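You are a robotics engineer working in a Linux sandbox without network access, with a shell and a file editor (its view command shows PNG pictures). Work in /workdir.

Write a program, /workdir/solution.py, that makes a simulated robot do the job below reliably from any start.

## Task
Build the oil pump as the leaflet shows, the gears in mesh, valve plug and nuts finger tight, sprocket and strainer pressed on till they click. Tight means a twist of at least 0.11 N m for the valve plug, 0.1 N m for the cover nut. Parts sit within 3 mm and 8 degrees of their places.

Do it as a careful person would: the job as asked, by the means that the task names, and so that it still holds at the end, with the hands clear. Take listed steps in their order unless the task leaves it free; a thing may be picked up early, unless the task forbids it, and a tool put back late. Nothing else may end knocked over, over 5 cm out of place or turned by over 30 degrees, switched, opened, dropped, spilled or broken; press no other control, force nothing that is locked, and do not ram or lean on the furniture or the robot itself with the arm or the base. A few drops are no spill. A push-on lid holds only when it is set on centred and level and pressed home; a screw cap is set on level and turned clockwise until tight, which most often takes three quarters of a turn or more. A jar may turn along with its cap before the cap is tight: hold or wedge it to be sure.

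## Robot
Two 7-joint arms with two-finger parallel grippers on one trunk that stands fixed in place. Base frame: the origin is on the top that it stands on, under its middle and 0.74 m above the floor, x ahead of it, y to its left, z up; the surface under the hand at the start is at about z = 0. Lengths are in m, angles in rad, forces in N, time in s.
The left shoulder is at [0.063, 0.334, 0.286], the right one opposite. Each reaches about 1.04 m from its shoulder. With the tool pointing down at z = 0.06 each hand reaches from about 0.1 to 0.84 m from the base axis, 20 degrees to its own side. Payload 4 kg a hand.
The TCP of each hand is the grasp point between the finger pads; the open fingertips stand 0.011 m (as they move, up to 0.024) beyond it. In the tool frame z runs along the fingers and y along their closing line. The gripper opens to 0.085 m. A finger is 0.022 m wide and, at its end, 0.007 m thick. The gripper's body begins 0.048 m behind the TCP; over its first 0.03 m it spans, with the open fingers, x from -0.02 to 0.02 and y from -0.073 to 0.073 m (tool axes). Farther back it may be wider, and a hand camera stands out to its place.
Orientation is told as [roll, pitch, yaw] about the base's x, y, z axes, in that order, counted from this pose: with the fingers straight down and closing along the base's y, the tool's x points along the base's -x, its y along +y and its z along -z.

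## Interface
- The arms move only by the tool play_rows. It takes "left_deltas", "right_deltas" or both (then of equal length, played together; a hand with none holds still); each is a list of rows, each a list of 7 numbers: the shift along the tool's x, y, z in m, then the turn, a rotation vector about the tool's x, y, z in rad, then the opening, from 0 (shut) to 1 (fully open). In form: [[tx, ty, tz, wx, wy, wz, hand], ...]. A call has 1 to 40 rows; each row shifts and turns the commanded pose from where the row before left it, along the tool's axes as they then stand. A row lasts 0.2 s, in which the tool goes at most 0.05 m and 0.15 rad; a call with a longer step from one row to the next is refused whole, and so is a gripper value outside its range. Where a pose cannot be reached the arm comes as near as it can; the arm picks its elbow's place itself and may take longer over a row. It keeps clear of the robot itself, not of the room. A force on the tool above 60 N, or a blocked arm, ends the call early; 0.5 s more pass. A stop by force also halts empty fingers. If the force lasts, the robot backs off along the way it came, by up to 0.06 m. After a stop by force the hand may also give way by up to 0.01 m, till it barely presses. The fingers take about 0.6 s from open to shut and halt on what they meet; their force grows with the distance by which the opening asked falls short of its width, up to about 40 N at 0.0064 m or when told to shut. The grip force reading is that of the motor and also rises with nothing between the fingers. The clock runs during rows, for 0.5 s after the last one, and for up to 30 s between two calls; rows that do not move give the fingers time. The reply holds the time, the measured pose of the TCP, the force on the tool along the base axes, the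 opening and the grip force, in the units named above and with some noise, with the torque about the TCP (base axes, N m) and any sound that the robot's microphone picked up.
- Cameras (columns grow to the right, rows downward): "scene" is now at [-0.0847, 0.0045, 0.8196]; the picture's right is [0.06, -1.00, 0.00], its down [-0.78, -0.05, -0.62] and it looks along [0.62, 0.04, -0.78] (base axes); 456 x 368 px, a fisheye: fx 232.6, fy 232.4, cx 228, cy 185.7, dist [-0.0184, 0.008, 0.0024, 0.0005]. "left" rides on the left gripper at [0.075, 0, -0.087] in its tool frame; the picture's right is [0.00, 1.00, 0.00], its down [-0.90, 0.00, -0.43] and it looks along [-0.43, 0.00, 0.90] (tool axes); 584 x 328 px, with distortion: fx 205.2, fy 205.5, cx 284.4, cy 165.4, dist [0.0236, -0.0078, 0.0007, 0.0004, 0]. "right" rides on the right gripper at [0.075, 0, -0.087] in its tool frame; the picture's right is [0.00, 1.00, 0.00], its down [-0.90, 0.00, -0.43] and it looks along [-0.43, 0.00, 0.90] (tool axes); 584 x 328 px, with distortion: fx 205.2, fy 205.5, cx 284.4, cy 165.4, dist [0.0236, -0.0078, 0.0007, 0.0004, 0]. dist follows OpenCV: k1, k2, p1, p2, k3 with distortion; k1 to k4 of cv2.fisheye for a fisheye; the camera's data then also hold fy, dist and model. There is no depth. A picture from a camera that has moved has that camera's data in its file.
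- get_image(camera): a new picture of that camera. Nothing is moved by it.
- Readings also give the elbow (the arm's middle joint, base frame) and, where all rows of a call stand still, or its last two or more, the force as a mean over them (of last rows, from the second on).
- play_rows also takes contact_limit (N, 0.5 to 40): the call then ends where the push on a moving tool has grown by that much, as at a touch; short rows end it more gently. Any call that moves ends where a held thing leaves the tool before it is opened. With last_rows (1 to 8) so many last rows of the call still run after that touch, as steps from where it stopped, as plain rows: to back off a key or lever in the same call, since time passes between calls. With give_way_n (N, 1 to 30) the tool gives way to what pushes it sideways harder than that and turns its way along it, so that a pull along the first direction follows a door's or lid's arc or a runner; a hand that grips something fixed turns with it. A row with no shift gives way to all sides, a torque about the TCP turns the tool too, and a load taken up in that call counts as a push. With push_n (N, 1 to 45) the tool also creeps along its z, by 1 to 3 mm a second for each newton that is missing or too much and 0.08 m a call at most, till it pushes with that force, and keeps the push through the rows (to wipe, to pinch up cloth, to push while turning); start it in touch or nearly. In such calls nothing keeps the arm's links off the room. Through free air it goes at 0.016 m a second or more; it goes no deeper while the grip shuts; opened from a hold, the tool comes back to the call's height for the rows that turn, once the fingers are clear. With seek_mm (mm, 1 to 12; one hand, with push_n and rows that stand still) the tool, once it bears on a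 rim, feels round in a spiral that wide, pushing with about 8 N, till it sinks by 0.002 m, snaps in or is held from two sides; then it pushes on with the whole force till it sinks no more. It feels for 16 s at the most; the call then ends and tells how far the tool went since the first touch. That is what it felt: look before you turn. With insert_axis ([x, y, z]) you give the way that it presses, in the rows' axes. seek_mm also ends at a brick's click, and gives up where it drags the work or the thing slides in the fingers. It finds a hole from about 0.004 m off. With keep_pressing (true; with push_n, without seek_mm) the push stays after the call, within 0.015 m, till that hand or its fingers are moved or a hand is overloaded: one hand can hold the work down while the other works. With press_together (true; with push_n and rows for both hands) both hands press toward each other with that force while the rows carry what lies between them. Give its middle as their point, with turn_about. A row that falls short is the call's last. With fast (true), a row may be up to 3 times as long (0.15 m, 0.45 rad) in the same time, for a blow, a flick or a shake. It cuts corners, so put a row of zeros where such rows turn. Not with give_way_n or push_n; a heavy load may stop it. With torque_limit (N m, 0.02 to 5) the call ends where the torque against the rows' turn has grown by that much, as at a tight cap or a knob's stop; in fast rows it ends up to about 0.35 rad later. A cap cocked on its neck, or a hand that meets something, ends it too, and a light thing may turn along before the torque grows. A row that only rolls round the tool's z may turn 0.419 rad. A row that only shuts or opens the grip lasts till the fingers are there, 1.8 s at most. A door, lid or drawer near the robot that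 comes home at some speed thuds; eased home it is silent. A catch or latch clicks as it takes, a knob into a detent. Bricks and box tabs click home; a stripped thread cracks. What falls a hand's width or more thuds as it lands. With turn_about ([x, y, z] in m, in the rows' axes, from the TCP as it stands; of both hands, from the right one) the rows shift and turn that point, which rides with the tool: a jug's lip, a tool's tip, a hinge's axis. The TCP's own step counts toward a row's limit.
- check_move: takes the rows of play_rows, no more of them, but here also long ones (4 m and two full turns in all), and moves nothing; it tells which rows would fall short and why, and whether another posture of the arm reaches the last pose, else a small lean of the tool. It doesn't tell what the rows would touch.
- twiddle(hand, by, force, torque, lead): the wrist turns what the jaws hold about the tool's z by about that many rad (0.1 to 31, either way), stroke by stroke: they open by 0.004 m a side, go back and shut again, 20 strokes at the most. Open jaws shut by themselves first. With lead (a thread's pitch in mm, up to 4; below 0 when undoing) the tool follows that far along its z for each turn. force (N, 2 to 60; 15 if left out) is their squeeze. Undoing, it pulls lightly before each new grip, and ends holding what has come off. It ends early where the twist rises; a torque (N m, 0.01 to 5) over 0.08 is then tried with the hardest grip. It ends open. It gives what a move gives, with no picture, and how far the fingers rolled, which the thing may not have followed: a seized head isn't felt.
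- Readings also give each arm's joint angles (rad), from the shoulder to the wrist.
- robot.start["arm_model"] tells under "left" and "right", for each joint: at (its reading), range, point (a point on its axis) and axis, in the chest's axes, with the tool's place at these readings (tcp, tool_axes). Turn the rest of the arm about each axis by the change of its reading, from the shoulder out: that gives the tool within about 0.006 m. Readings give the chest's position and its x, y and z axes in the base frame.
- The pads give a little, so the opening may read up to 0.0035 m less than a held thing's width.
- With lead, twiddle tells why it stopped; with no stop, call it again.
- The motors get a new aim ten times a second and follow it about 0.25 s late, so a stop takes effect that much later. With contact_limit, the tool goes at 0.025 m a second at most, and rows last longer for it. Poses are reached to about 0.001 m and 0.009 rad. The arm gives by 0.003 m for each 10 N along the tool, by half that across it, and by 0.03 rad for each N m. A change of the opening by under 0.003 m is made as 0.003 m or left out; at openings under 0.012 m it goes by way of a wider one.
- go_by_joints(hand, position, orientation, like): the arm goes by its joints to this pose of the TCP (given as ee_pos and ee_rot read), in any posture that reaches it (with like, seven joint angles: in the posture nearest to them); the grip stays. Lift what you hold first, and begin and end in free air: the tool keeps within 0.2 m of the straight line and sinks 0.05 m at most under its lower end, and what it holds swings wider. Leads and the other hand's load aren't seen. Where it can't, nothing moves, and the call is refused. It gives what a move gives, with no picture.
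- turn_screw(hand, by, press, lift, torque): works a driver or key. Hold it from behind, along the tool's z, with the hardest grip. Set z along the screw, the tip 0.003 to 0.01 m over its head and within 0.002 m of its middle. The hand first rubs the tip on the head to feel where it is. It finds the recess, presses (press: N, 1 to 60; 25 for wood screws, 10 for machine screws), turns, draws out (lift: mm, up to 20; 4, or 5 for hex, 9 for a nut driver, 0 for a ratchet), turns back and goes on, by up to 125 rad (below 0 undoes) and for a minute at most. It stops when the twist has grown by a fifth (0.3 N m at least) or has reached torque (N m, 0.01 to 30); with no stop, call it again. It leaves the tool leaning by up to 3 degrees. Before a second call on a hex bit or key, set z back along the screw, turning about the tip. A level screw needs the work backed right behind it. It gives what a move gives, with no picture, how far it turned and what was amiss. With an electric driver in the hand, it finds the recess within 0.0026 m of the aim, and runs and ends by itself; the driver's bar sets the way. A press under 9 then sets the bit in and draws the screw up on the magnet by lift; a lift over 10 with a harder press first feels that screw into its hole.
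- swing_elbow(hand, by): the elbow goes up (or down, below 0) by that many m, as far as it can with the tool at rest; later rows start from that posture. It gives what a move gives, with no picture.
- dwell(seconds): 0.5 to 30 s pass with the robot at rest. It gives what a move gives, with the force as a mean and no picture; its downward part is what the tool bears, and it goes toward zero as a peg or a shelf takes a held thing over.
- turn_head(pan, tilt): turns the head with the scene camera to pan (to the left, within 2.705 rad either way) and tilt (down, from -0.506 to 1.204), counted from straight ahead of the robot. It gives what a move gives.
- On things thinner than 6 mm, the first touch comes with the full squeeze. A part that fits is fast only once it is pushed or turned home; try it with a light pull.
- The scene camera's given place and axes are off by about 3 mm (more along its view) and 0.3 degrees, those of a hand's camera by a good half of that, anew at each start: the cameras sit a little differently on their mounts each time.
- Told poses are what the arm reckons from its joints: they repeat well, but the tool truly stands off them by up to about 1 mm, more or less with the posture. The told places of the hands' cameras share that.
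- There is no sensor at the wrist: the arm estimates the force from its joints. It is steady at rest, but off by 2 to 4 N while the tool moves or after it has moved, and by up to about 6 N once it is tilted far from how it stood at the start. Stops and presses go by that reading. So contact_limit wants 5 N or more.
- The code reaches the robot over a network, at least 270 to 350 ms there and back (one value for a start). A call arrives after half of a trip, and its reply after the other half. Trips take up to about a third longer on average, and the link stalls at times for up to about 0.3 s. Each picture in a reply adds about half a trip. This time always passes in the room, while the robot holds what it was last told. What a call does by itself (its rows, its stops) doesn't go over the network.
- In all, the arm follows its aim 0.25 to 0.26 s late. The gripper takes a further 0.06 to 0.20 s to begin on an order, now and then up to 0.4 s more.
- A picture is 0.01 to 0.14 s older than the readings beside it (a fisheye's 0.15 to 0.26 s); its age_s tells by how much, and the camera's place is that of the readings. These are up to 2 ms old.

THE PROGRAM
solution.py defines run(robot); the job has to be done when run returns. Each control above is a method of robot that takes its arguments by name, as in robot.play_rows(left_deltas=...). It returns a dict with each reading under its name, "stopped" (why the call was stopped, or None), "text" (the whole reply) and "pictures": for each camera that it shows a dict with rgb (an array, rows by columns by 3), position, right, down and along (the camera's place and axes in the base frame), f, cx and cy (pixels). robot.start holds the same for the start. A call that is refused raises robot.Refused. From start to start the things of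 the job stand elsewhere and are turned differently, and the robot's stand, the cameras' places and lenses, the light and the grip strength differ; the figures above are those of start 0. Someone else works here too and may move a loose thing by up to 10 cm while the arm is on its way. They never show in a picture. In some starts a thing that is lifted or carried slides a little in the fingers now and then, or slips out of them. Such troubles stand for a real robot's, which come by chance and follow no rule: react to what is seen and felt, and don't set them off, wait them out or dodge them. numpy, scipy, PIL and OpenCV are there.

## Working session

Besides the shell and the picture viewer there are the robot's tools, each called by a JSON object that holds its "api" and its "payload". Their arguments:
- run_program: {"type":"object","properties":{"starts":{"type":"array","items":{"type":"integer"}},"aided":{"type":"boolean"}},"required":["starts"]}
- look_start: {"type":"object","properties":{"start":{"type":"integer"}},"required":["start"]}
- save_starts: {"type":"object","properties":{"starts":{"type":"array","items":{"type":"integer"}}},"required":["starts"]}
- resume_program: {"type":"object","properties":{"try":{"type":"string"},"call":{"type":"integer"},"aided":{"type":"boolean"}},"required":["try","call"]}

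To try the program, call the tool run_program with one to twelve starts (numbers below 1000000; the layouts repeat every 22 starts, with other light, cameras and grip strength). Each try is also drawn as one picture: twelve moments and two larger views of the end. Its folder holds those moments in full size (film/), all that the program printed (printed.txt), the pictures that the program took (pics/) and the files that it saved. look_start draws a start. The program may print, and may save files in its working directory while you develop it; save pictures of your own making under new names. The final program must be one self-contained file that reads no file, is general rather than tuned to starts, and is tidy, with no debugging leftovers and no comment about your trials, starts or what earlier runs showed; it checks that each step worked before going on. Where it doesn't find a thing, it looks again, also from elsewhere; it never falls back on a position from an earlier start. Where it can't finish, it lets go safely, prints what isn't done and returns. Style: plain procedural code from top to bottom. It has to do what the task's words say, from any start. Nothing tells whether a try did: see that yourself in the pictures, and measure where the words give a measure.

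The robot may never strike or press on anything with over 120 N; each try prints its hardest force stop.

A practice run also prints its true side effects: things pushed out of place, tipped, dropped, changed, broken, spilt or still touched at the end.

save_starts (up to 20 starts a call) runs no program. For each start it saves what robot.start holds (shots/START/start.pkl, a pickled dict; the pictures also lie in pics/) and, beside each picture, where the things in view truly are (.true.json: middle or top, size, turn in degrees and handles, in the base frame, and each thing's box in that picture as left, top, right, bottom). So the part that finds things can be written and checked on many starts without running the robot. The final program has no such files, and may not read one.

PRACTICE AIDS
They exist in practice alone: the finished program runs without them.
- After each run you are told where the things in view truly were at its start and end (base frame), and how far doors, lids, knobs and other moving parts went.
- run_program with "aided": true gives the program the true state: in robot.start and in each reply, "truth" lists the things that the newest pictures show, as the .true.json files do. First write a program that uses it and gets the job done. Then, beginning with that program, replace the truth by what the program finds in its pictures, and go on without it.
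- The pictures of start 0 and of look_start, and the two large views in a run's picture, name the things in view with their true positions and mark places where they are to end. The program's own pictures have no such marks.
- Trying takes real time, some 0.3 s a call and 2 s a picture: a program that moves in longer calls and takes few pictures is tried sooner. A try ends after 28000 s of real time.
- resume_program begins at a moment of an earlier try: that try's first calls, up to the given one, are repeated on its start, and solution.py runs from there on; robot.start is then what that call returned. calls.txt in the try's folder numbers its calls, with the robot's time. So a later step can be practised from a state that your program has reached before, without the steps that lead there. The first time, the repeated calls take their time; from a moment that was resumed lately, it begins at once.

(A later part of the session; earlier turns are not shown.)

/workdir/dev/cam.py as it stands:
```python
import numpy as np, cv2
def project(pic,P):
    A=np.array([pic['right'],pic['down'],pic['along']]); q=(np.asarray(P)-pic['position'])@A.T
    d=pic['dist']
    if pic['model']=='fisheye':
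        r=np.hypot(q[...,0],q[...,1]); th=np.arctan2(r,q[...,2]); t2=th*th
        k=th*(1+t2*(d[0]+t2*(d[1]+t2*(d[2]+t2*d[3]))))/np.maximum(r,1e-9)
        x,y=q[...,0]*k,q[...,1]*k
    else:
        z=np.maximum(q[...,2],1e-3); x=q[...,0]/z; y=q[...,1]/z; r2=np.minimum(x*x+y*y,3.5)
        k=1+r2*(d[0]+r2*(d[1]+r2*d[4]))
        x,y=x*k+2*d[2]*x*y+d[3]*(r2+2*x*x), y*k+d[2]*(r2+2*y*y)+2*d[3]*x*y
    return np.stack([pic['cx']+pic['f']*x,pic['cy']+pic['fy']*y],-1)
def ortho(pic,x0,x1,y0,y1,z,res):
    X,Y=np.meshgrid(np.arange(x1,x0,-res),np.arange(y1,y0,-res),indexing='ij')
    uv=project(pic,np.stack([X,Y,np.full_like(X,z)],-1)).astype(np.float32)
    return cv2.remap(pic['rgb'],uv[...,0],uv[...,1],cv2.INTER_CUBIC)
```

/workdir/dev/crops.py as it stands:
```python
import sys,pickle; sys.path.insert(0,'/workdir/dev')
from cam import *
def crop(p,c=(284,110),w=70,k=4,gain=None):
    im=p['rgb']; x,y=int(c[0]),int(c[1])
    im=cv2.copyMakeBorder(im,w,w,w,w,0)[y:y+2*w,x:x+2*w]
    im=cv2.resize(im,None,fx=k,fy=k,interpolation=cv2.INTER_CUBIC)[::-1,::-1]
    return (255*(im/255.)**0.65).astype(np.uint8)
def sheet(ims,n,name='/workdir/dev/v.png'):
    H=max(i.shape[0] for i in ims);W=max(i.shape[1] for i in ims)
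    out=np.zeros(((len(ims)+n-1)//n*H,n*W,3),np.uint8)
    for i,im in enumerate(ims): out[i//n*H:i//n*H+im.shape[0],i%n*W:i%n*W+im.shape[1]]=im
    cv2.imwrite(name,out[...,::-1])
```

View /workdir/dev/v.png

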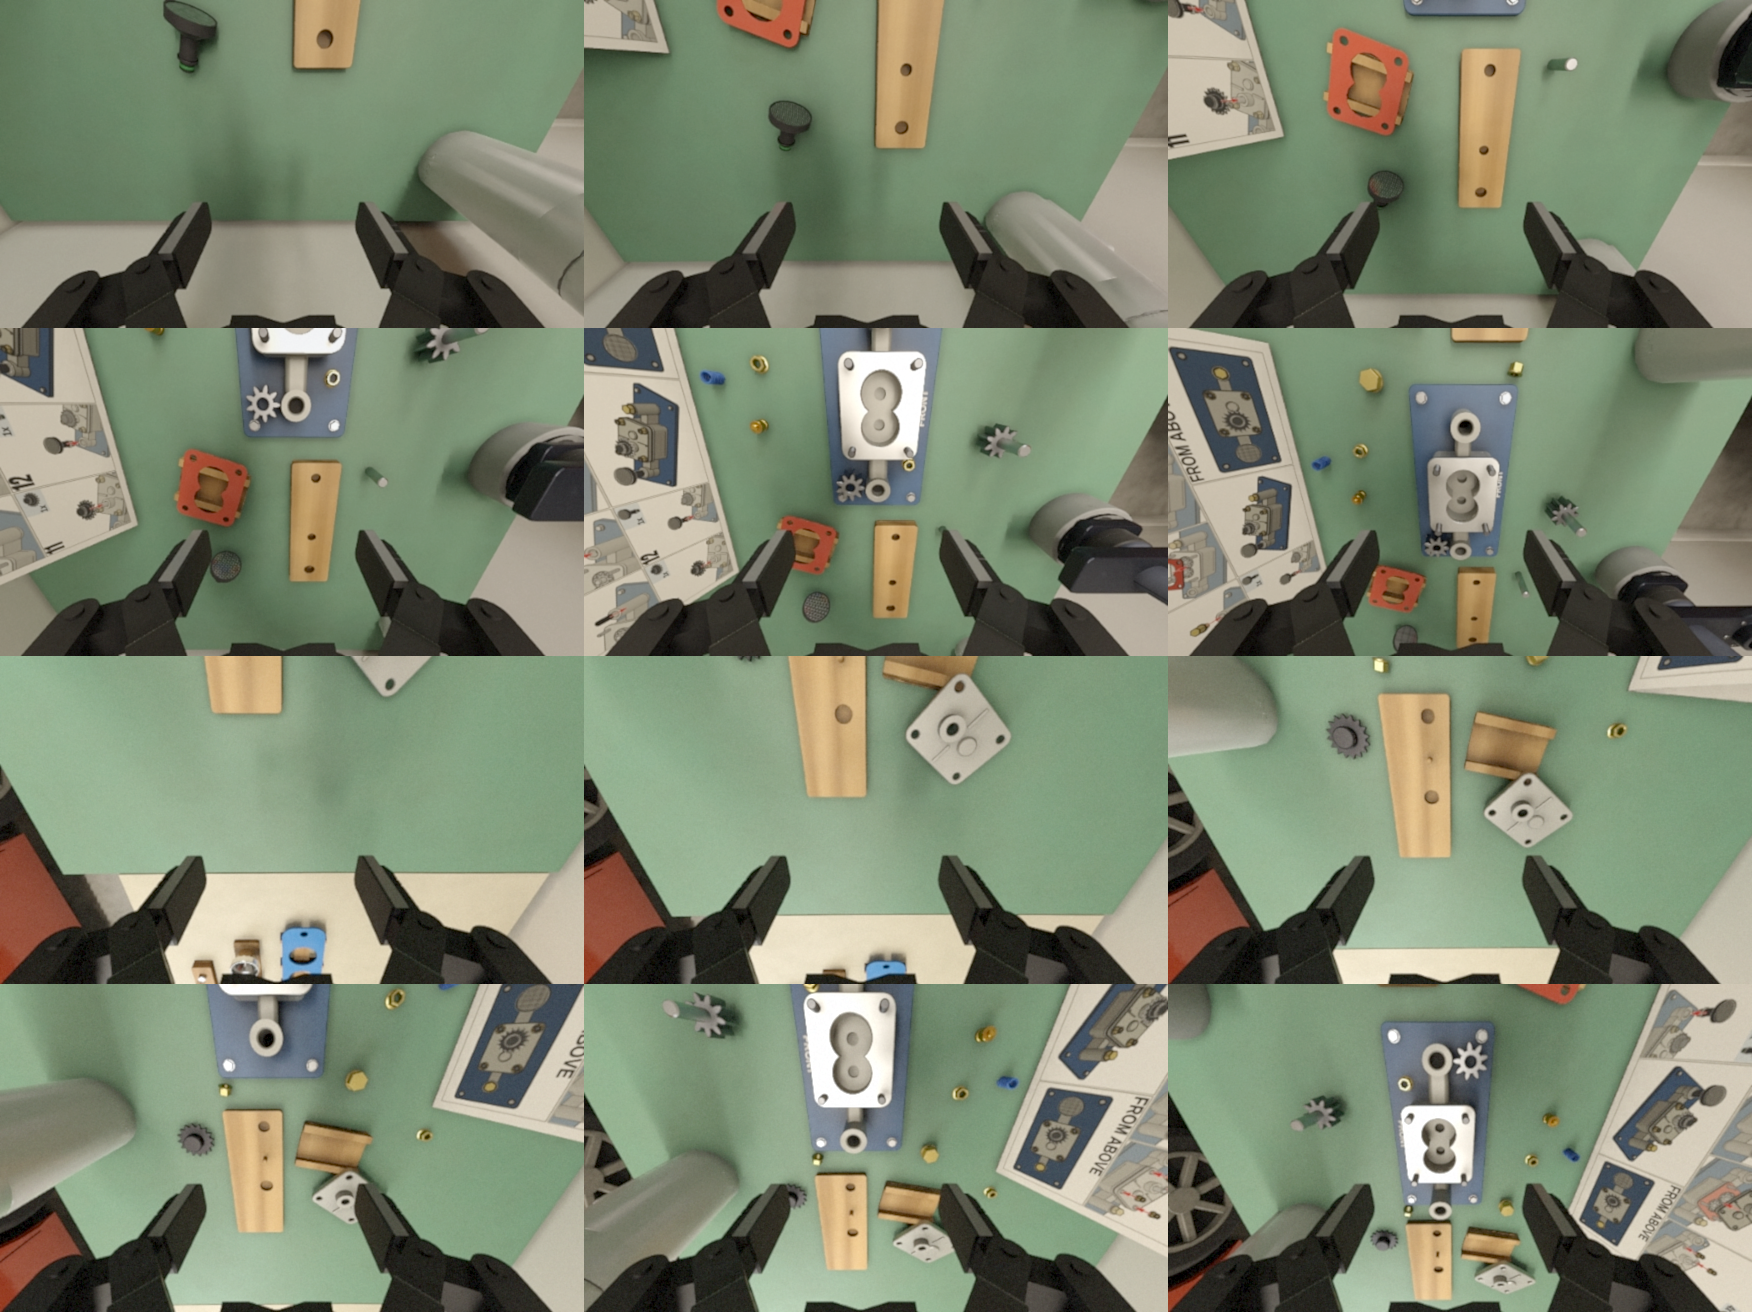

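```bash
cd /workdir; mkdir -p src
cat > src/10_shapes.py <<'E'


# ---------------------------------------------------------------- shapes of the things (mm)

def circle(diameter, x=0.0, y=0.0, corners=48):
    a = np.arange(corners) * 2 * np.pi / corners
    return np.stack([x + diameter / 2 * np.cos(a), y + diameter / 2 * np.sin(a)], 1)


def hexagon(across_flats, x=0.0, y=0.0):
    return circle(across_flats / np.cos(np.pi / 6), x, y, 6)


def slab(length, width, corner=0.1, x=0.0, y=0.0):
    a = np.linspace(0, np.pi / 2, 7 if corner > 1 else 2)
    arcs = []
    for k, (sx, sy) in enumerate(((1, 1), (-1, 1), (-1, -1), (1, -1))):
        arcs.append(np.stack([x + sx * (length / 2 - corner) + corner * np.cos(a + k * np.pi / 2),
                              y + sy * (width / 2 - corner) + corner * np.sin(a + k * np.pi / 2)], 1))
    return np.concatenate(arcs)


def toothed(teeth, flank):
    """Outline of a wheel; flank lists (radius, half thickness) from a tooth's root to its tip."""
    r, half = np.array(flank, float).T
    r, a = np.r_[r, r[::-1]], np.r_[-np.arcsin(half / r), np.arcsin(half / r)[::-1]]
    a = (a + np.arange(teeth)[:, None] * 2 * np.pi / teeth).ravel()
    return np.tile(r, teeth)[:, None] * np.stack([np.cos(a), np.sin(a)], 1)


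def solid(outline, low, high, colour, foot=1.0):
    """An outline drawn up from low to high, scaled by foot at its low end; colour None cuts a hole."""
    return dict(outline=outline, low=low, high=high, colour=colour, foot=foot)


STUDS = [(sx * 38.0, sy * 29.0) for sx in (-1, 1) for sy in (-1, 1)]
AXLE = 15.3
INLET, VALVE = -86.0, 82.0
GEAR = toothed(9, [(11.2, 2.5), (14.5, 2.7), (16.8, 2.0), (18.6, 0.8)])
SHAPES = {
    'pump': (1, [solid(slab(248, 122, 7, -4), 0, 10, 'plate'), solid(slab(92, 74, 7), 10, 45, 'steel'),
                 solid(slab(98, 80, 9), 45, 50, 'steel'), solid(slab(150, 20, 0.1, -2), 10, 30, 'steel'),
                 solid(circle(30, INLET), 10, 40, 'steel'), solid(circle(28, VALVE), 10, 62, 'steel')]
             + [solid(circle(8, *s), 50, 70, 'steel') for s in STUDS]
             + [solid(hexagon(11, sx * 111 - 4, sy * 48), 10, 16, 'steel') for sx in (-1, 1) for sy in (-1, 1)]
             + [solid(circle(39, s * AXLE), 26, 50, None) for s in (-1, 1)]
             + [solid(circle(13, s * AXLE), 14, 26, None) for s in (-1, 1)]
             + [solid(circle(16, INLET), 20, 40, None), solid(circle(15.5, VALVE), 14, 62, None)]),
    'spindle': (48, [solid(circle(12), 0, 45, 'mirror')]),
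    'idler gear': (9, [solid(GEAR, 0, 24, 'mirror'), solid(circle(13), 0, 24, None)]),
    'drive gear': (9, [solid(circle(12), 0, 10, 'mirror'), solid(GEAR, 10, 34, 'mirror'), solid(circle(12), 34, 74, 'mirror')]),
    'piston': (48, [solid(circle(14), 0, 19, 'brass'), solid(circle(6), 19, 24, 'brass')]),
    'spring': (48, [solid(circle(13), 0, 24, 'blue'), solid(circle(9), 0, 24, None)]),
    'plug': (6, [solid(circle(14), 0, 8, 'brass'), solid(circle(22.5), 8, 10, 'brass'), solid(hexagon(19), 10, 21, 'brass')]),
    'gasket': (2, [solid(slab(98, 80, 9), 0, 2, 'red')] + [solid(circle(9.5, *s), 0, 2, None) for s in STUDS]
               + [solid(circle(40, s * AXLE), 0, 2, None) for s in (-1, 1)]),
    'cover': (1, [solid(slab(98, 80, 9), 0, 10, 'steel'), solid(circle(26, -AXLE), 10, 21, 'steel'),
                  solid(circle(19, AXLE), 10, 13, 'steel'), solid(circle(13, -AXLE), 0, 21, None)]
              + [solid(circle(9.5, *s), 0, 10, None) for s in STUDS]),
    'nut': (6, [solid(circle(17), 0, 2, 'brass'), solid(hexagon(13), 2, 10, 'brass'), solid(circle(8), 0, 10, None)]),
    'sprocket': (18, [solid(toothed(18, [(20.5, 3.0), (25, 0.6)]), 0, 5, 'black'), solid(circle(22), 5, 19, 'black')]),
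    'strainer': (48, [solid(circle(14), 0, 10, 'black'), solid(circle(19), 10, 13, 'black'), solid(circle(16), 13, 38, 'black'),
                      solid(circle(47.5), 38, 46, 'black', 0.35), solid(circle(47.5), 46, 58, 'black')]),
    'gear block': (2, [solid(slab(210, 64, 3), 0, 16, 'wood')]),
    'valve block': (2, [solid(slab(210, 76, 3), 0, 12, 'wood')]),
    'rest': (2, [solid(slab(66, 80), 0, 4, 'wood')] + [solid(slab(10, 92, 0.1, s * 24), 4, 16, 'wood') for s in (-1, 1)]),
}
E
cat > src/20_models.py <<'E'


def unit(v):
    return v / np.maximum(np.linalg.norm(v, axis=-1, keepdims=True), 1e-12)


def turn(vector):
    return Rotation.from_rotvec(vector).as_matrix()


def about_z(angle):
    return turn(np.multiply.outer(angle, UP))


def filled(model, grid, points):
    cell = ((points - model['corner']) / model['cell']).astype(np.int32)
    return grid[tuple(np.clip(cell[..., i], 0, grid.shape[i] - 1) for i in range(3))]


def solid_edges(piece, spacing):
    """Samples along a solid's rims and upright edges, with the normals of the two faces that meet there."""
    top = np.c_[piece['outline'], np.full(len(piece['outline']), piece['high'])] / 1000
    low = np.c_[piece['outline'] * piece['foot'], np.full(len(top), piece['low'])] / 1000
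    ahead = np.roll(top, -1, 0) - top
    side = unit(np.cross(ahead, top - low)) * (1 if piece['colour'] else -1)
    length = np.linalg.norm(ahead, axis=1)
    run = np.r_[0, np.cumsum(length)]
    s = np.arange(spacing / 2, run[-1], spacing)
    i = np.searchsorted(run, s) - 1
    share = ((s - run[i]) / length[i])[:, None]
    rows = []
    for rim, cap in ((low, -UP), (top, UP)):
        points = rim[i] + share * (np.roll(rim, -1, 0) - rim)[i]
        rows.append(np.stack([points, unit(ahead)[i], side[i], np.tile(cap, (len(i), 1))], 1))
    height = (piece['high'] - piece['low']) / 1000
    for z in np.arange(spacing / 2, height, spacing) / height:
        rows.append(np.stack([low + z * (top - low), unit(top - low), side, np.roll(side, 1, 0)], 1))
    return np.concatenate(rows)


@functools.cache
def model_of(kind):
    """Voxels, surface points and edge samples of a kind of thing, in its own frame (m)."""
    fold, pieces = SHAPES[kind]
    reach = np.concatenate([p['outline'] for p in pieces])
    low = np.r_[reach.min(0), min(p['low'] for p in pieces)] / 1000
    high = np.r_[reach.max(0), max(p['high'] for p in pieces)] / 1000
    size = np.linalg.norm(high - low)
    cell = 0.0005 if size < 0.14 else 0.001
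    corner = low - 3 * cell
    grid = np.zeros(np.round((high - corner) / cell).astype(int)[[2, 0, 1]] + 3, np.uint8)
    for piece in pieces:
        z0, z1 = (round((piece[end] / 1000 - corner[2]) / cell) for end in ('low', 'high'))
        for z in range(z0, z1):
            scale = 1 + (piece['foot'] - 1) * (z1 - z - 0.5) / (z1 - z0)
            outline = ((piece['outline'] * scale / 1000 - corner[:2]) / cell - 0.5)[:, ::-1]
            cv2.fillPoly(grid[z], [np.round(outline * 16).astype(np.int32)], int(piece['colour'] is not None), shift=4)
    body = grid.transpose(1, 2, 0) > 0
    core = ndimage.binary_erosion(body)
    model = dict(kind=kind, fold=fold, corner=corner, cell=cell, size=size, middle=(low + high) / 2, height=high[2],
                 core=core, body=body, outlines={})
    edges = [solid_edges(p, np.clip(size / 60, 0.0007, 0.002)) for p in pieces]
    owner = np.concatenate([np.full(len(e), k) for k, e in enumerate(edges)])
    edges = np.concatenate(edges)
    on_surface = filled(model, ndimage.maximum_filter(body, 3) & ~core, edges[:, 0])
    model['edges'], model['owner'] = edges[on_surface], owner[on_surface]
    skin = (np.argwhere(body & ~core) + 0.5) * cell + corner
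    for name, spacing in (('skin', 2 * cell), ('hull', 0.003)):
        model[name] = skin[np.unique(np.floor((skin - corner) / spacing) @ [1, 1e3, 1e6], return_index=True)[1]]
    return model


def in_sight(model, points, eye):
    steps = np.arange(3 * model['cell'], min(model['size'], 0.13), 1.7 * model['cell'])
    rays = points[:, None] + unit(eye - points)[:, None] * steps[:, None]
    return ~filled(model, model['core'], rays).any(1)


def visible_edges(model, eye, count):
    """So many edge samples seen from eye: rows of point, tangent, weight and sample number."""
    point, tangent, first, second = model['edges'].transpose(1, 0, 2)
    facing = [((eye - point) * normal).sum(1) > 0 for normal in (first, second)]
    contour = facing[0] != facing[1]
    crease = facing[0] & facing[1] & ((first * second).sum(1) < 0.6)
    length = np.linalg.norm(np.cross(tangent, unit(eye - point)), axis=1)
    keep = np.flatnonzero((contour | crease) & (length > 0.15))
    keep = keep[np.random.default_rng(0).permutation(len(keep))[:3 * count]]
    keep = np.resize(np.r_[keep[in_sight(model, point[keep], eye)], keep[:1]], count)
    weight = np.where(contour[keep], 1.0, 0.6) * length[keep]
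    return np.c_[point[keep], tangent[keep], weight, keep].astype(np.float32)


def outlines_for(model, eyes, count):
    """Edge samples for many eye positions; those for like directions are worked out once."""
    pitch = 2 * np.pi / model['fold']
    spin = np.round(np.arctan2(eyes[:, 1], eyes[:, 0]) / pitch) * pitch
    spin = about_z(spin).astype(np.float32)
    offset = np.einsum('hij,hi->hj', spin, eyes) - model['middle']
    fine = 6 if count < 100 else 16
    keys = np.c_[np.round(unit(offset) * fine), np.round(np.log(np.linalg.norm(offset, axis=1)) * fine / 4)].astype(int)
    rows = []
    for key in map(tuple, keys.tolist()):
        if (key, count) not in model['outlines']:
            eye = model['middle'] + unit(np.array(key[:3], float)) * np.exp(key[3] * 4 / fine)
            model['outlines'][key, count] = visible_edges(model, eye, count)
        rows.append(model['outlines'][key, count])
    rows = np.array(rows)
    back = spin.transpose(0, 2, 1)
    return rows[..., :3] @ back, rows[..., 3:6] @ back, rows[..., 6]
E
cat > src/30_vision.py <<'E'


# ---------------------------------------------------------------- pictures

def prepare(picture):
    """A picture without its distortion, with its edge points and, for each direction, the nearest of them."""
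    f, centre = picture['f'], np.array([picture['cx'], picture['cy']])
    height, width = picture['rgb'].shape[:2]
    lens = np.array([[f, 0, centre[0]], [0, picture['fy'], centre[1]], [0, 0, 1]])
    ideal = np.array([[f, 0, centre[0]], [0, f, centre[1]], [0, 0, 1]])
    maps = cv2.initUndistortRectifyMap(lens, np.array(picture['dist'], float), None, ideal, (width, height), cv2.CV_32FC1)
    rgb = cv2.remap(picture['rgb'].astype(np.float32), *maps, cv2.INTER_CUBIC, borderMode=cv2.BORDER_REPLICATE).clip(0)
    soft = cv2.GaussianBlur(rgb, (0, 0), 0.6)
    gx, gy = (cv2.Scharr(soft, -1, *d, scale=1 / 32) for d in ((1, 0), (0, 1)))
    xx, yy, xy = (gx * gx).sum(2), (gy * gy).sum(2), (gx * gy).sum(2)
    angle = 0.5 * np.arctan2(2 * xy, xx - yy)
    steep = np.sqrt(np.hypot(xx - yy, 2 * xy))
    nx, ny = np.cos(angle), np.sin(angle)
    u, v = np.meshgrid(np.arange(width, dtype=np.float32), np.arange(height, dtype=np.float32))
    before, after = (cv2.remap(steep, u + s * nx, v + s * ny, cv2.INTER_LINEAR) for s in (-1, 1))
    floor = 2.5 * np.median(steep) + 0.012 * soft.mean(2)
    ridge = (steep > before) & (steep >= after) & (steep > floor)
    shift = 0.5 * (after - before)[ridge] / (2 * steep - before - after)[ridge]
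    strength = 1 - (floor / steep.clip(1e-6))[ridge] ** 2 * 0.8
    points = np.c_[u[ridge] + shift * nx[ridge], v[ridge] + shift * ny[ridge], strength]
    nearest = np.zeros((DIRECTIONS, height, width), np.int32)
    for k in range(DIRECTIONS):
        chosen = ridge & (np.cos(2 * (angle - k * np.pi / DIRECTIONS)) > np.cos(0.8))
        labels = cv2.distanceTransformWithLabels((~chosen).astype(np.uint8), cv2.DIST_L2, 5, labelType=cv2.DIST_LABEL_PIXEL)[1]
        nearest[k] = np.r_[0, np.flatnonzero(chosen[ridge])][labels]
    axes = np.array([picture['right'], picture['down'], picture['along']], float).T
    return dict(rgb=rgb, soft=soft, f=f, centre=centre, eye=np.array(picture['position'], float),
                axes=Rotation.from_matrix(axes).as_matrix(), points=points.astype(np.float32), nearest=nearest,
                depth=np.full((height, width), 9, np.float32))


def project(view, points):
    """Pixels and depths of points in the base frame."""
    local = (points - view['eye']) @ view['axes']
    depth = np.maximum(local[..., 2], 0.01)
    return view['centre'] + view['f'] * local[..., :2] / depth[..., None], depth


def pixel_of(view, uv):
    height, width = view['depth'].shape
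    column, row = np.rint(uv[..., 0]), np.rint(uv[..., 1])
    inside = (column > 1) & (column < width - 2) & (row > 1) & (row < height - 2)
    return row.clip(0, height - 1).astype(np.int32), column.clip(0, width - 1).astype(np.int32), inside


def match_edges(view, points, tangents, pivot):
    """For edge samples: the miss across the edge and the distance to the nearest like edge point (px), that point's
    strength, whether the sample can be seen, and how the miss changes as the thing shifts and turns about pivot."""
    axes = view['axes'].astype(np.float32)
    local = (points - view['eye'].astype(np.float32)) @ axes
    depth = np.maximum(local[..., 2:], 0.01)
    uv = view['centre'].astype(np.float32) + view['f'] * local[..., :2] / depth
    plane = np.cross(local, tangents @ axes)
    plane /= np.hypot(plane[..., :1], plane[..., 1:2]) + 1e-9
    row, column, inside = pixel_of(view, uv)
    direction = np.rint(np.arctan2(plane[..., 1], plane[..., 0]) * (DIRECTIONS / np.pi)).astype(np.int32) % DIRECTIONS
    found = view['points'][view['nearest'][direction, row, column]]
    gap = found[..., :2] - uv
    miss = gap[..., 0] * plane[..., 0] + gap[..., 1] * plane[..., 1]
    along = np.abs(gap[..., 0] * plane[..., 1] - gap[..., 1] * plane[..., 0])
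    distance = np.hypot(miss, np.maximum(along - 0.7, 0))
    seen = inside & (depth[..., 0] < view['depth'][row, column] + 0.004)
    push = (plane * (view['f'] / depth)) @ axes.T
    return miss, distance, found[..., 2], seen, np.concatenate([push, np.cross(points - pivot, push)], -1)


def fit_poses(model, views, turns, places, widths, count, free=None):
    """Moves many guessed poses onto the pictures' edges, with ever narrower catch widths (px); gives their scores."""
    middle = model['middle']
    free = np.ones(6) if free is None else np.asarray(free, float)
    scale = free * np.r_[1, 1, 1, np.full(3, 3 / model['size'])]
    samples = [outlines_for(model, np.einsum('hij,hi->hj', turns, view['eye'] - places), count) for view in views]
    for step, width in enumerate(list(widths) + [widths[-1]]):
        pivots = places + turns @ middle
        normal, pull = np.zeros((len(places), 6, 6)), np.zeros((len(places), 6))
        got, possible = np.zeros(len(places)), np.zeros(len(places))
        back = turns.transpose(0, 2, 1).astype(np.float32)
        for view, (points, tangents, weight) in zip(views, samples):
            miss, distance, strength, seen, slope = match_edges(
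                view, points @ back + places[:, None].astype(np.float32), tangents @ back, pivots[:, None].astype(np.float32))
            trust = weight * seen * strength / (1 + (distance / width) ** 2) ** 2
            got += trust.sum(1)
            possible += (weight * np.where(seen, 1, 0.1)).sum(1)
            weighted = slope * trust[..., None]
            normal += weighted.transpose(0, 2, 1) @ slope
            pull += (weighted * miss[..., None]).sum(1)
        if step == len(widths):
            return turns, places, got / possible
        normal *= np.outer(scale, scale)
        damping = 0.004 * width * np.trace(normal, axis1=1, axis2=2) / free.sum() + 1.0
        move = 1.4 * scale * np.linalg.solve(normal + damping[:, None, None] * np.eye(6), (pull * scale)[..., None])[..., 0]
        turns = turn(move[:, 3:]) @ turns
        places = pivots + move[:, :3] - turns @ middle
E
cat > src/00_head.py <<'E'
"""Builds the oil pump as its leaflet shows."""
import functools

import cv2
import numpy as np
from scipy import ndimage
from scipy.spatial.transform import Rotation

UP = np.array([0.0, 0.0, 1.0])
DIRECTIONS = 8
E
cat > dev/lib.py <<'E'
import glob,pickle,sys,time,json
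sys.path.insert(0,'/workdir/dev')
for _f in sorted(glob.glob('/workdir/src/*.py')): exec(compile(open(_f).read(),_f,'exec'))
from crops import sheet
np.set_printoptions(precision=4,suppress=True,linewidth=180)
NAMES={'idler spindle':'spindle','relief piston':'piston','relief spring':'spring','valve plug':'plug','red gasket':'gasket','pump cover':'cover','cover nut':'nut','drive sprocket':'sprocket','pickup strainer':'strainer','cover rest':'rest','gasket rest':'rest'}
def truths(P):
    out={}
    for p in P:
        for t in p['truth'] or []: out[t['name'],tuple(t['centre'])]=dict(t,kind=NAMES.get(t['name'],t['name']))
    return list(out.values())
def overlay(view,things,at=None,w=60,k=4,px=None):
    im=(255*(view['rgb'].clip(0,255)/255.)**0.65).astype(np.uint8)
    if at is None: x0=y0=0
    else:
        c=project(view,np.array(at))[0]; x0,y0=int(c[0])-w,int(c[1])-w
        im=cv2.warpAffine(im,np.float32([[1,0,-x0],[0,1,-y0]]),(2*w,2*w))
    if px: k=px/im.shape[1]
    im=cv2.resize(im,None,fx=k,fy=k,interpolation=cv2.INTER_CUBIC)
    for kind,R,t in things:
        m=model_of(kind); e=visible_edges(m,R.T@(view['eye']-t),1200 if kind=='pump' else 300)
        uv=(project(view,e[:,:3]@R.T+t)[0]-[x0,y0]+0.5)*k-0.5
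        for u,v in uv:
            if abs(u)<5000 and abs(v)<5000: cv2.circle(im,(int(u*16),int(v*16)),12,(255,0,255),-1,cv2.LINE_AA,4)
    return im
E
cat > dev/t1.py <<'E'
exec(open('/workdir/dev/lib.py').read())
P=pickle.load(open('/workdir/runs/007_start0/pics.pkl','rb'))
t0=time.time(); V=[prepare(p) for p in P]; print('prep',(time.time()-t0)/len(P))
for k in SHAPES:
    t0=time.time(); m=model_of(k); print(k,len(m['edges']),len(m['skin']),len(m['hull']),'%.2f'%(time.time()-t0))
m=model_of('pump'); vs=[V[i] for i in (8,9,10)]
R,t,s=fit_poses(m,vs,about_z([-np.pi/2]),np.array([[0.29,-0.164,0]]),[5,4,3,2,2,1.5,1,1],600,[1,1,0,0,0,1]); print(t,s,Rotation.from_matrix(R).as_rotvec())
sheet([overlay(v,[('pump',R[0],t[0])],t[0]+[0,0,0.03],w=140,px=800) for v in vs[:2]],2)
E
python3 dev/t1.py
```

```text
prep 0.07178373897776884
pump 9384 26036 11465 0.08
spindle 2672 2172 266 0.01
idler gear 3188 6882 833 0.01
drive gear 2885 8132 1001 0.03
piston 1772 1318 172 0.00
spring 3394 1898 189 0.01
plug 1215 2124 240 0.00
gasket 946 11381 1390 0.01
cover 2502 21340 2450 0.04
nut 1226 1068 114 0.00
sprocket 1289 5488 648 0.01
strainer 2353 8170 1003 0.04
gear block 752 8914 3844 0.02
valve block 722 9698 4066 0.01
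rest 824 17106 1912 0.04
[[ 0.2882 -0.1618  0.    ]] [0.2821] [[-0.     -0.     -1.5727]]
```

View /workdir/dev/v.png

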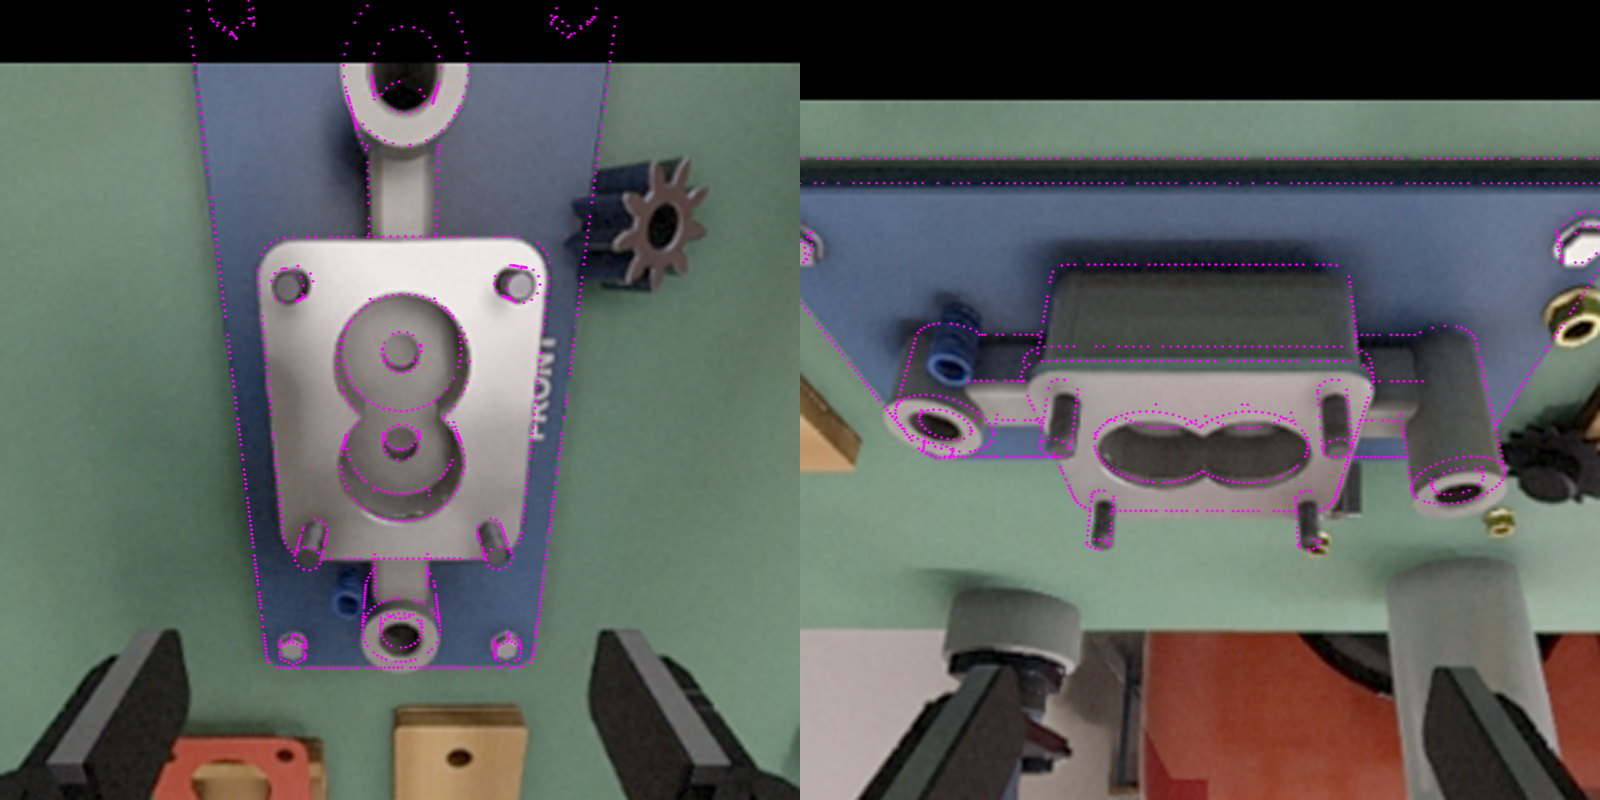

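```bash
cd /workdir && ls && ls dev src runs && cat src/00_head.py src/10_shapes.py
```

```text
dev
pics
runs
shots
solution.py
src
start0
dev:
base.py
cam.py
crops.py
exp1.py
exp2.py
exp3.py
leaf_005.png
leaf_007.png
leaf_010.png
leaf_012.png
leaf_014.png
leaf_017.png
leaf_021.png
leaf_023.png
leaf_025.png
leaf_028.png
leaf_030.png
lib.py
scenes0.png
scenes1.png
t1.py
truth.py
v.png
v2.png

runs:
003_start8
004_start0
005_start0
006_start0
007_start0
008_start2
008_start8
009_start15
010_start15
011_start0
011_start1
011_start14
011_start2
011_start20
011_start5
011_start6
011_start7
011_start8
011_start9

src:
00_head.py
10_shapes.py
20_models.py
30_vision.py
"""Builds the oil pump as its leaflet shows."""
import functools

import cv2
import numpy as np
from scipy import ndimage
from scipy.spatial.transform import Rotation

UP = np.array([0.0, 0.0, 1.0])
DIRECTIONS = 8


# ---------------------------------------------------------------- shapes of the things (mm)

def circle(diameter, x=0.0, y=0.0, corners=48):
    a = np.arange(corners) * 2 * np.pi / corners
    return np.stack([x + diameter / 2 * np.cos(a), y + diameter / 2 * np.sin(a)], 1)


def hexagon(across_flats, x=0.0, y=0.0):
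    return circle(across_flats / np.cos(np.pi / 6), x, y, 6)


def slab(length, width, corner=0.1, x=0.0, y=0.0):
    a = np.linspace(0, np.pi / 2, 7 if corner > 1 else 2)
    arcs = []
    for k, (sx, sy) in enumerate(((1, 1), (-1, 1), (-1, -1), (1, -1))):
        arcs.append(np.stack([x + sx * (length / 2 - corner) + corner * np.cos(a + k * np.pi / 2),
                              y + sy * (width / 2 - corner) + corner * np.sin(a + k * np.pi / 2)], 1))
    return np.concatenate(arcs)


def toothed(teeth, flank):
    """Outline of a wheel; flank lists (radius, half thickness) from a tooth's root to its tip."""
    r, half = np.array(flank, float).T
    r, a = np.r_[r, r[::-1]], np.r_[-np.arcsin(half / r), np.arcsin(half / r)[::-1]]
    a = (a + np.arange(teeth)[:, None] * 2 * np.pi / teeth).ravel()
    return np.tile(r, teeth)[:, None] * np.stack([np.cos(a), np.sin(a)], 1)


def solid(outline, low, high, colour, foot=1.0):
    """An outline drawn up from low to high, scaled by foot at its low end; colour None cuts a hole."""
    return dict(outline=outline, low=low, high=high, colour=colour, foot=foot)


STUDS = [(sx * 38.0, sy * 29.0) for sx in (-1, 1) for sy in (-1, 1)]
AXLE = 15.3
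INLET, VALVE = -86.0, 82.0
GEAR = toothed(9, [(11.2, 2.5), (14.5, 2.7), (16.8, 2.0), (18.6, 0.8)])
SHAPES = {
    'pump': (1, [solid(slab(248, 122, 7, -4), 0, 10, 'plate'), solid(slab(92, 74, 7), 10, 45, 'steel'),
                 solid(slab(98, 80, 9), 45, 50, 'steel'), solid(slab(150, 20, 0.1, -2), 10, 30, 'steel'),
                 solid(circle(30, INLET), 10, 40, 'steel'), solid(circle(28, VALVE), 10, 62, 'steel')]
             + [solid(circle(8, *s), 50, 70, 'steel') for s in STUDS]
             + [solid(hexagon(11, sx * 111 - 4, sy * 48), 10, 16, 'steel') for sx in (-1, 1) for sy in (-1, 1)]
             + [solid(circle(39, s * AXLE), 26, 50, None) for s in (-1, 1)]
             + [solid(circle(13, s * AXLE), 14, 26, None) for s in (-1, 1)]
             + [solid(circle(16, INLET), 20, 40, None), solid(circle(15.5, VALVE), 14, 62, None)]),
    'spindle': (48, [solid(circle(12), 0, 45, 'mirror')]),
    'idler gear': (9, [solid(GEAR, 0, 24, 'mirror'), solid(circle(13), 0, 24, None)]),
    'drive gear': (9, [solid(circle(12), 0, 10, 'mirror'), solid(GEAR, 10, 34, 'mirror'), solid(circle(12), 34, 74, 'mirror')]),
    'piston': (48, [solid(circle(14), 0, 19, 'brass'), solid(circle(6), 19, 24, 'brass')]),
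    'spring': (48, [solid(circle(13), 0, 24, 'blue'), solid(circle(9), 0, 24, None)]),
    'plug': (6, [solid(circle(14), 0, 8, 'brass'), solid(circle(22.5), 8, 10, 'brass'), solid(hexagon(19), 10, 21, 'brass')]),
    'gasket': (2, [solid(slab(98, 80, 9), 0, 2, 'red')] + [solid(circle(9.5, *s), 0, 2, None) for s in STUDS]
               + [solid(circle(40, s * AXLE), 0, 2, None) for s in (-1, 1)]),
    'cover': (1, [solid(slab(98, 80, 9), 0, 10, 'steel'), solid(circle(26, -AXLE), 10, 21, 'steel'),
                  solid(circle(19, AXLE), 10, 13, 'steel'), solid(circle(13, -AXLE), 0, 21, None)]
              + [solid(circle(9.5, *s), 0, 10, None) for s in STUDS]),
    'nut': (6, [solid(circle(17), 0, 2, 'brass'), solid(hexagon(13), 2, 10, 'brass'), solid(circle(8), 0, 10, None)]),
    'sprocket': (18, [solid(toothed(18, [(20.5, 3.0), (25, 0.6)]), 0, 5, 'black'), solid(circle(22), 5, 19, 'black')]),
    'strainer': (48, [solid(circle(14), 0, 10, 'black'), solid(circle(19), 10, 13, 'black'), solid(circle(16), 13, 38, 'black'),
                      solid(circle(47.5), 38, 46, 'black', 0.35), solid(circle(47.5), 46, 58, 'black')]),
    'gear block': (2, [solid(slab(210, 64, 3), 0, 16, 'wood')]),
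    'valve block': (2, [solid(slab(210, 76, 3), 0, 12, 'wood')]),
    'rest': (2, [solid(slab(66, 80), 0, 4, 'wood')] + [solid(slab(10, 92, 0.1, s * 24), 4, 16, 'wood') for s in (-1, 1)]),
}
```

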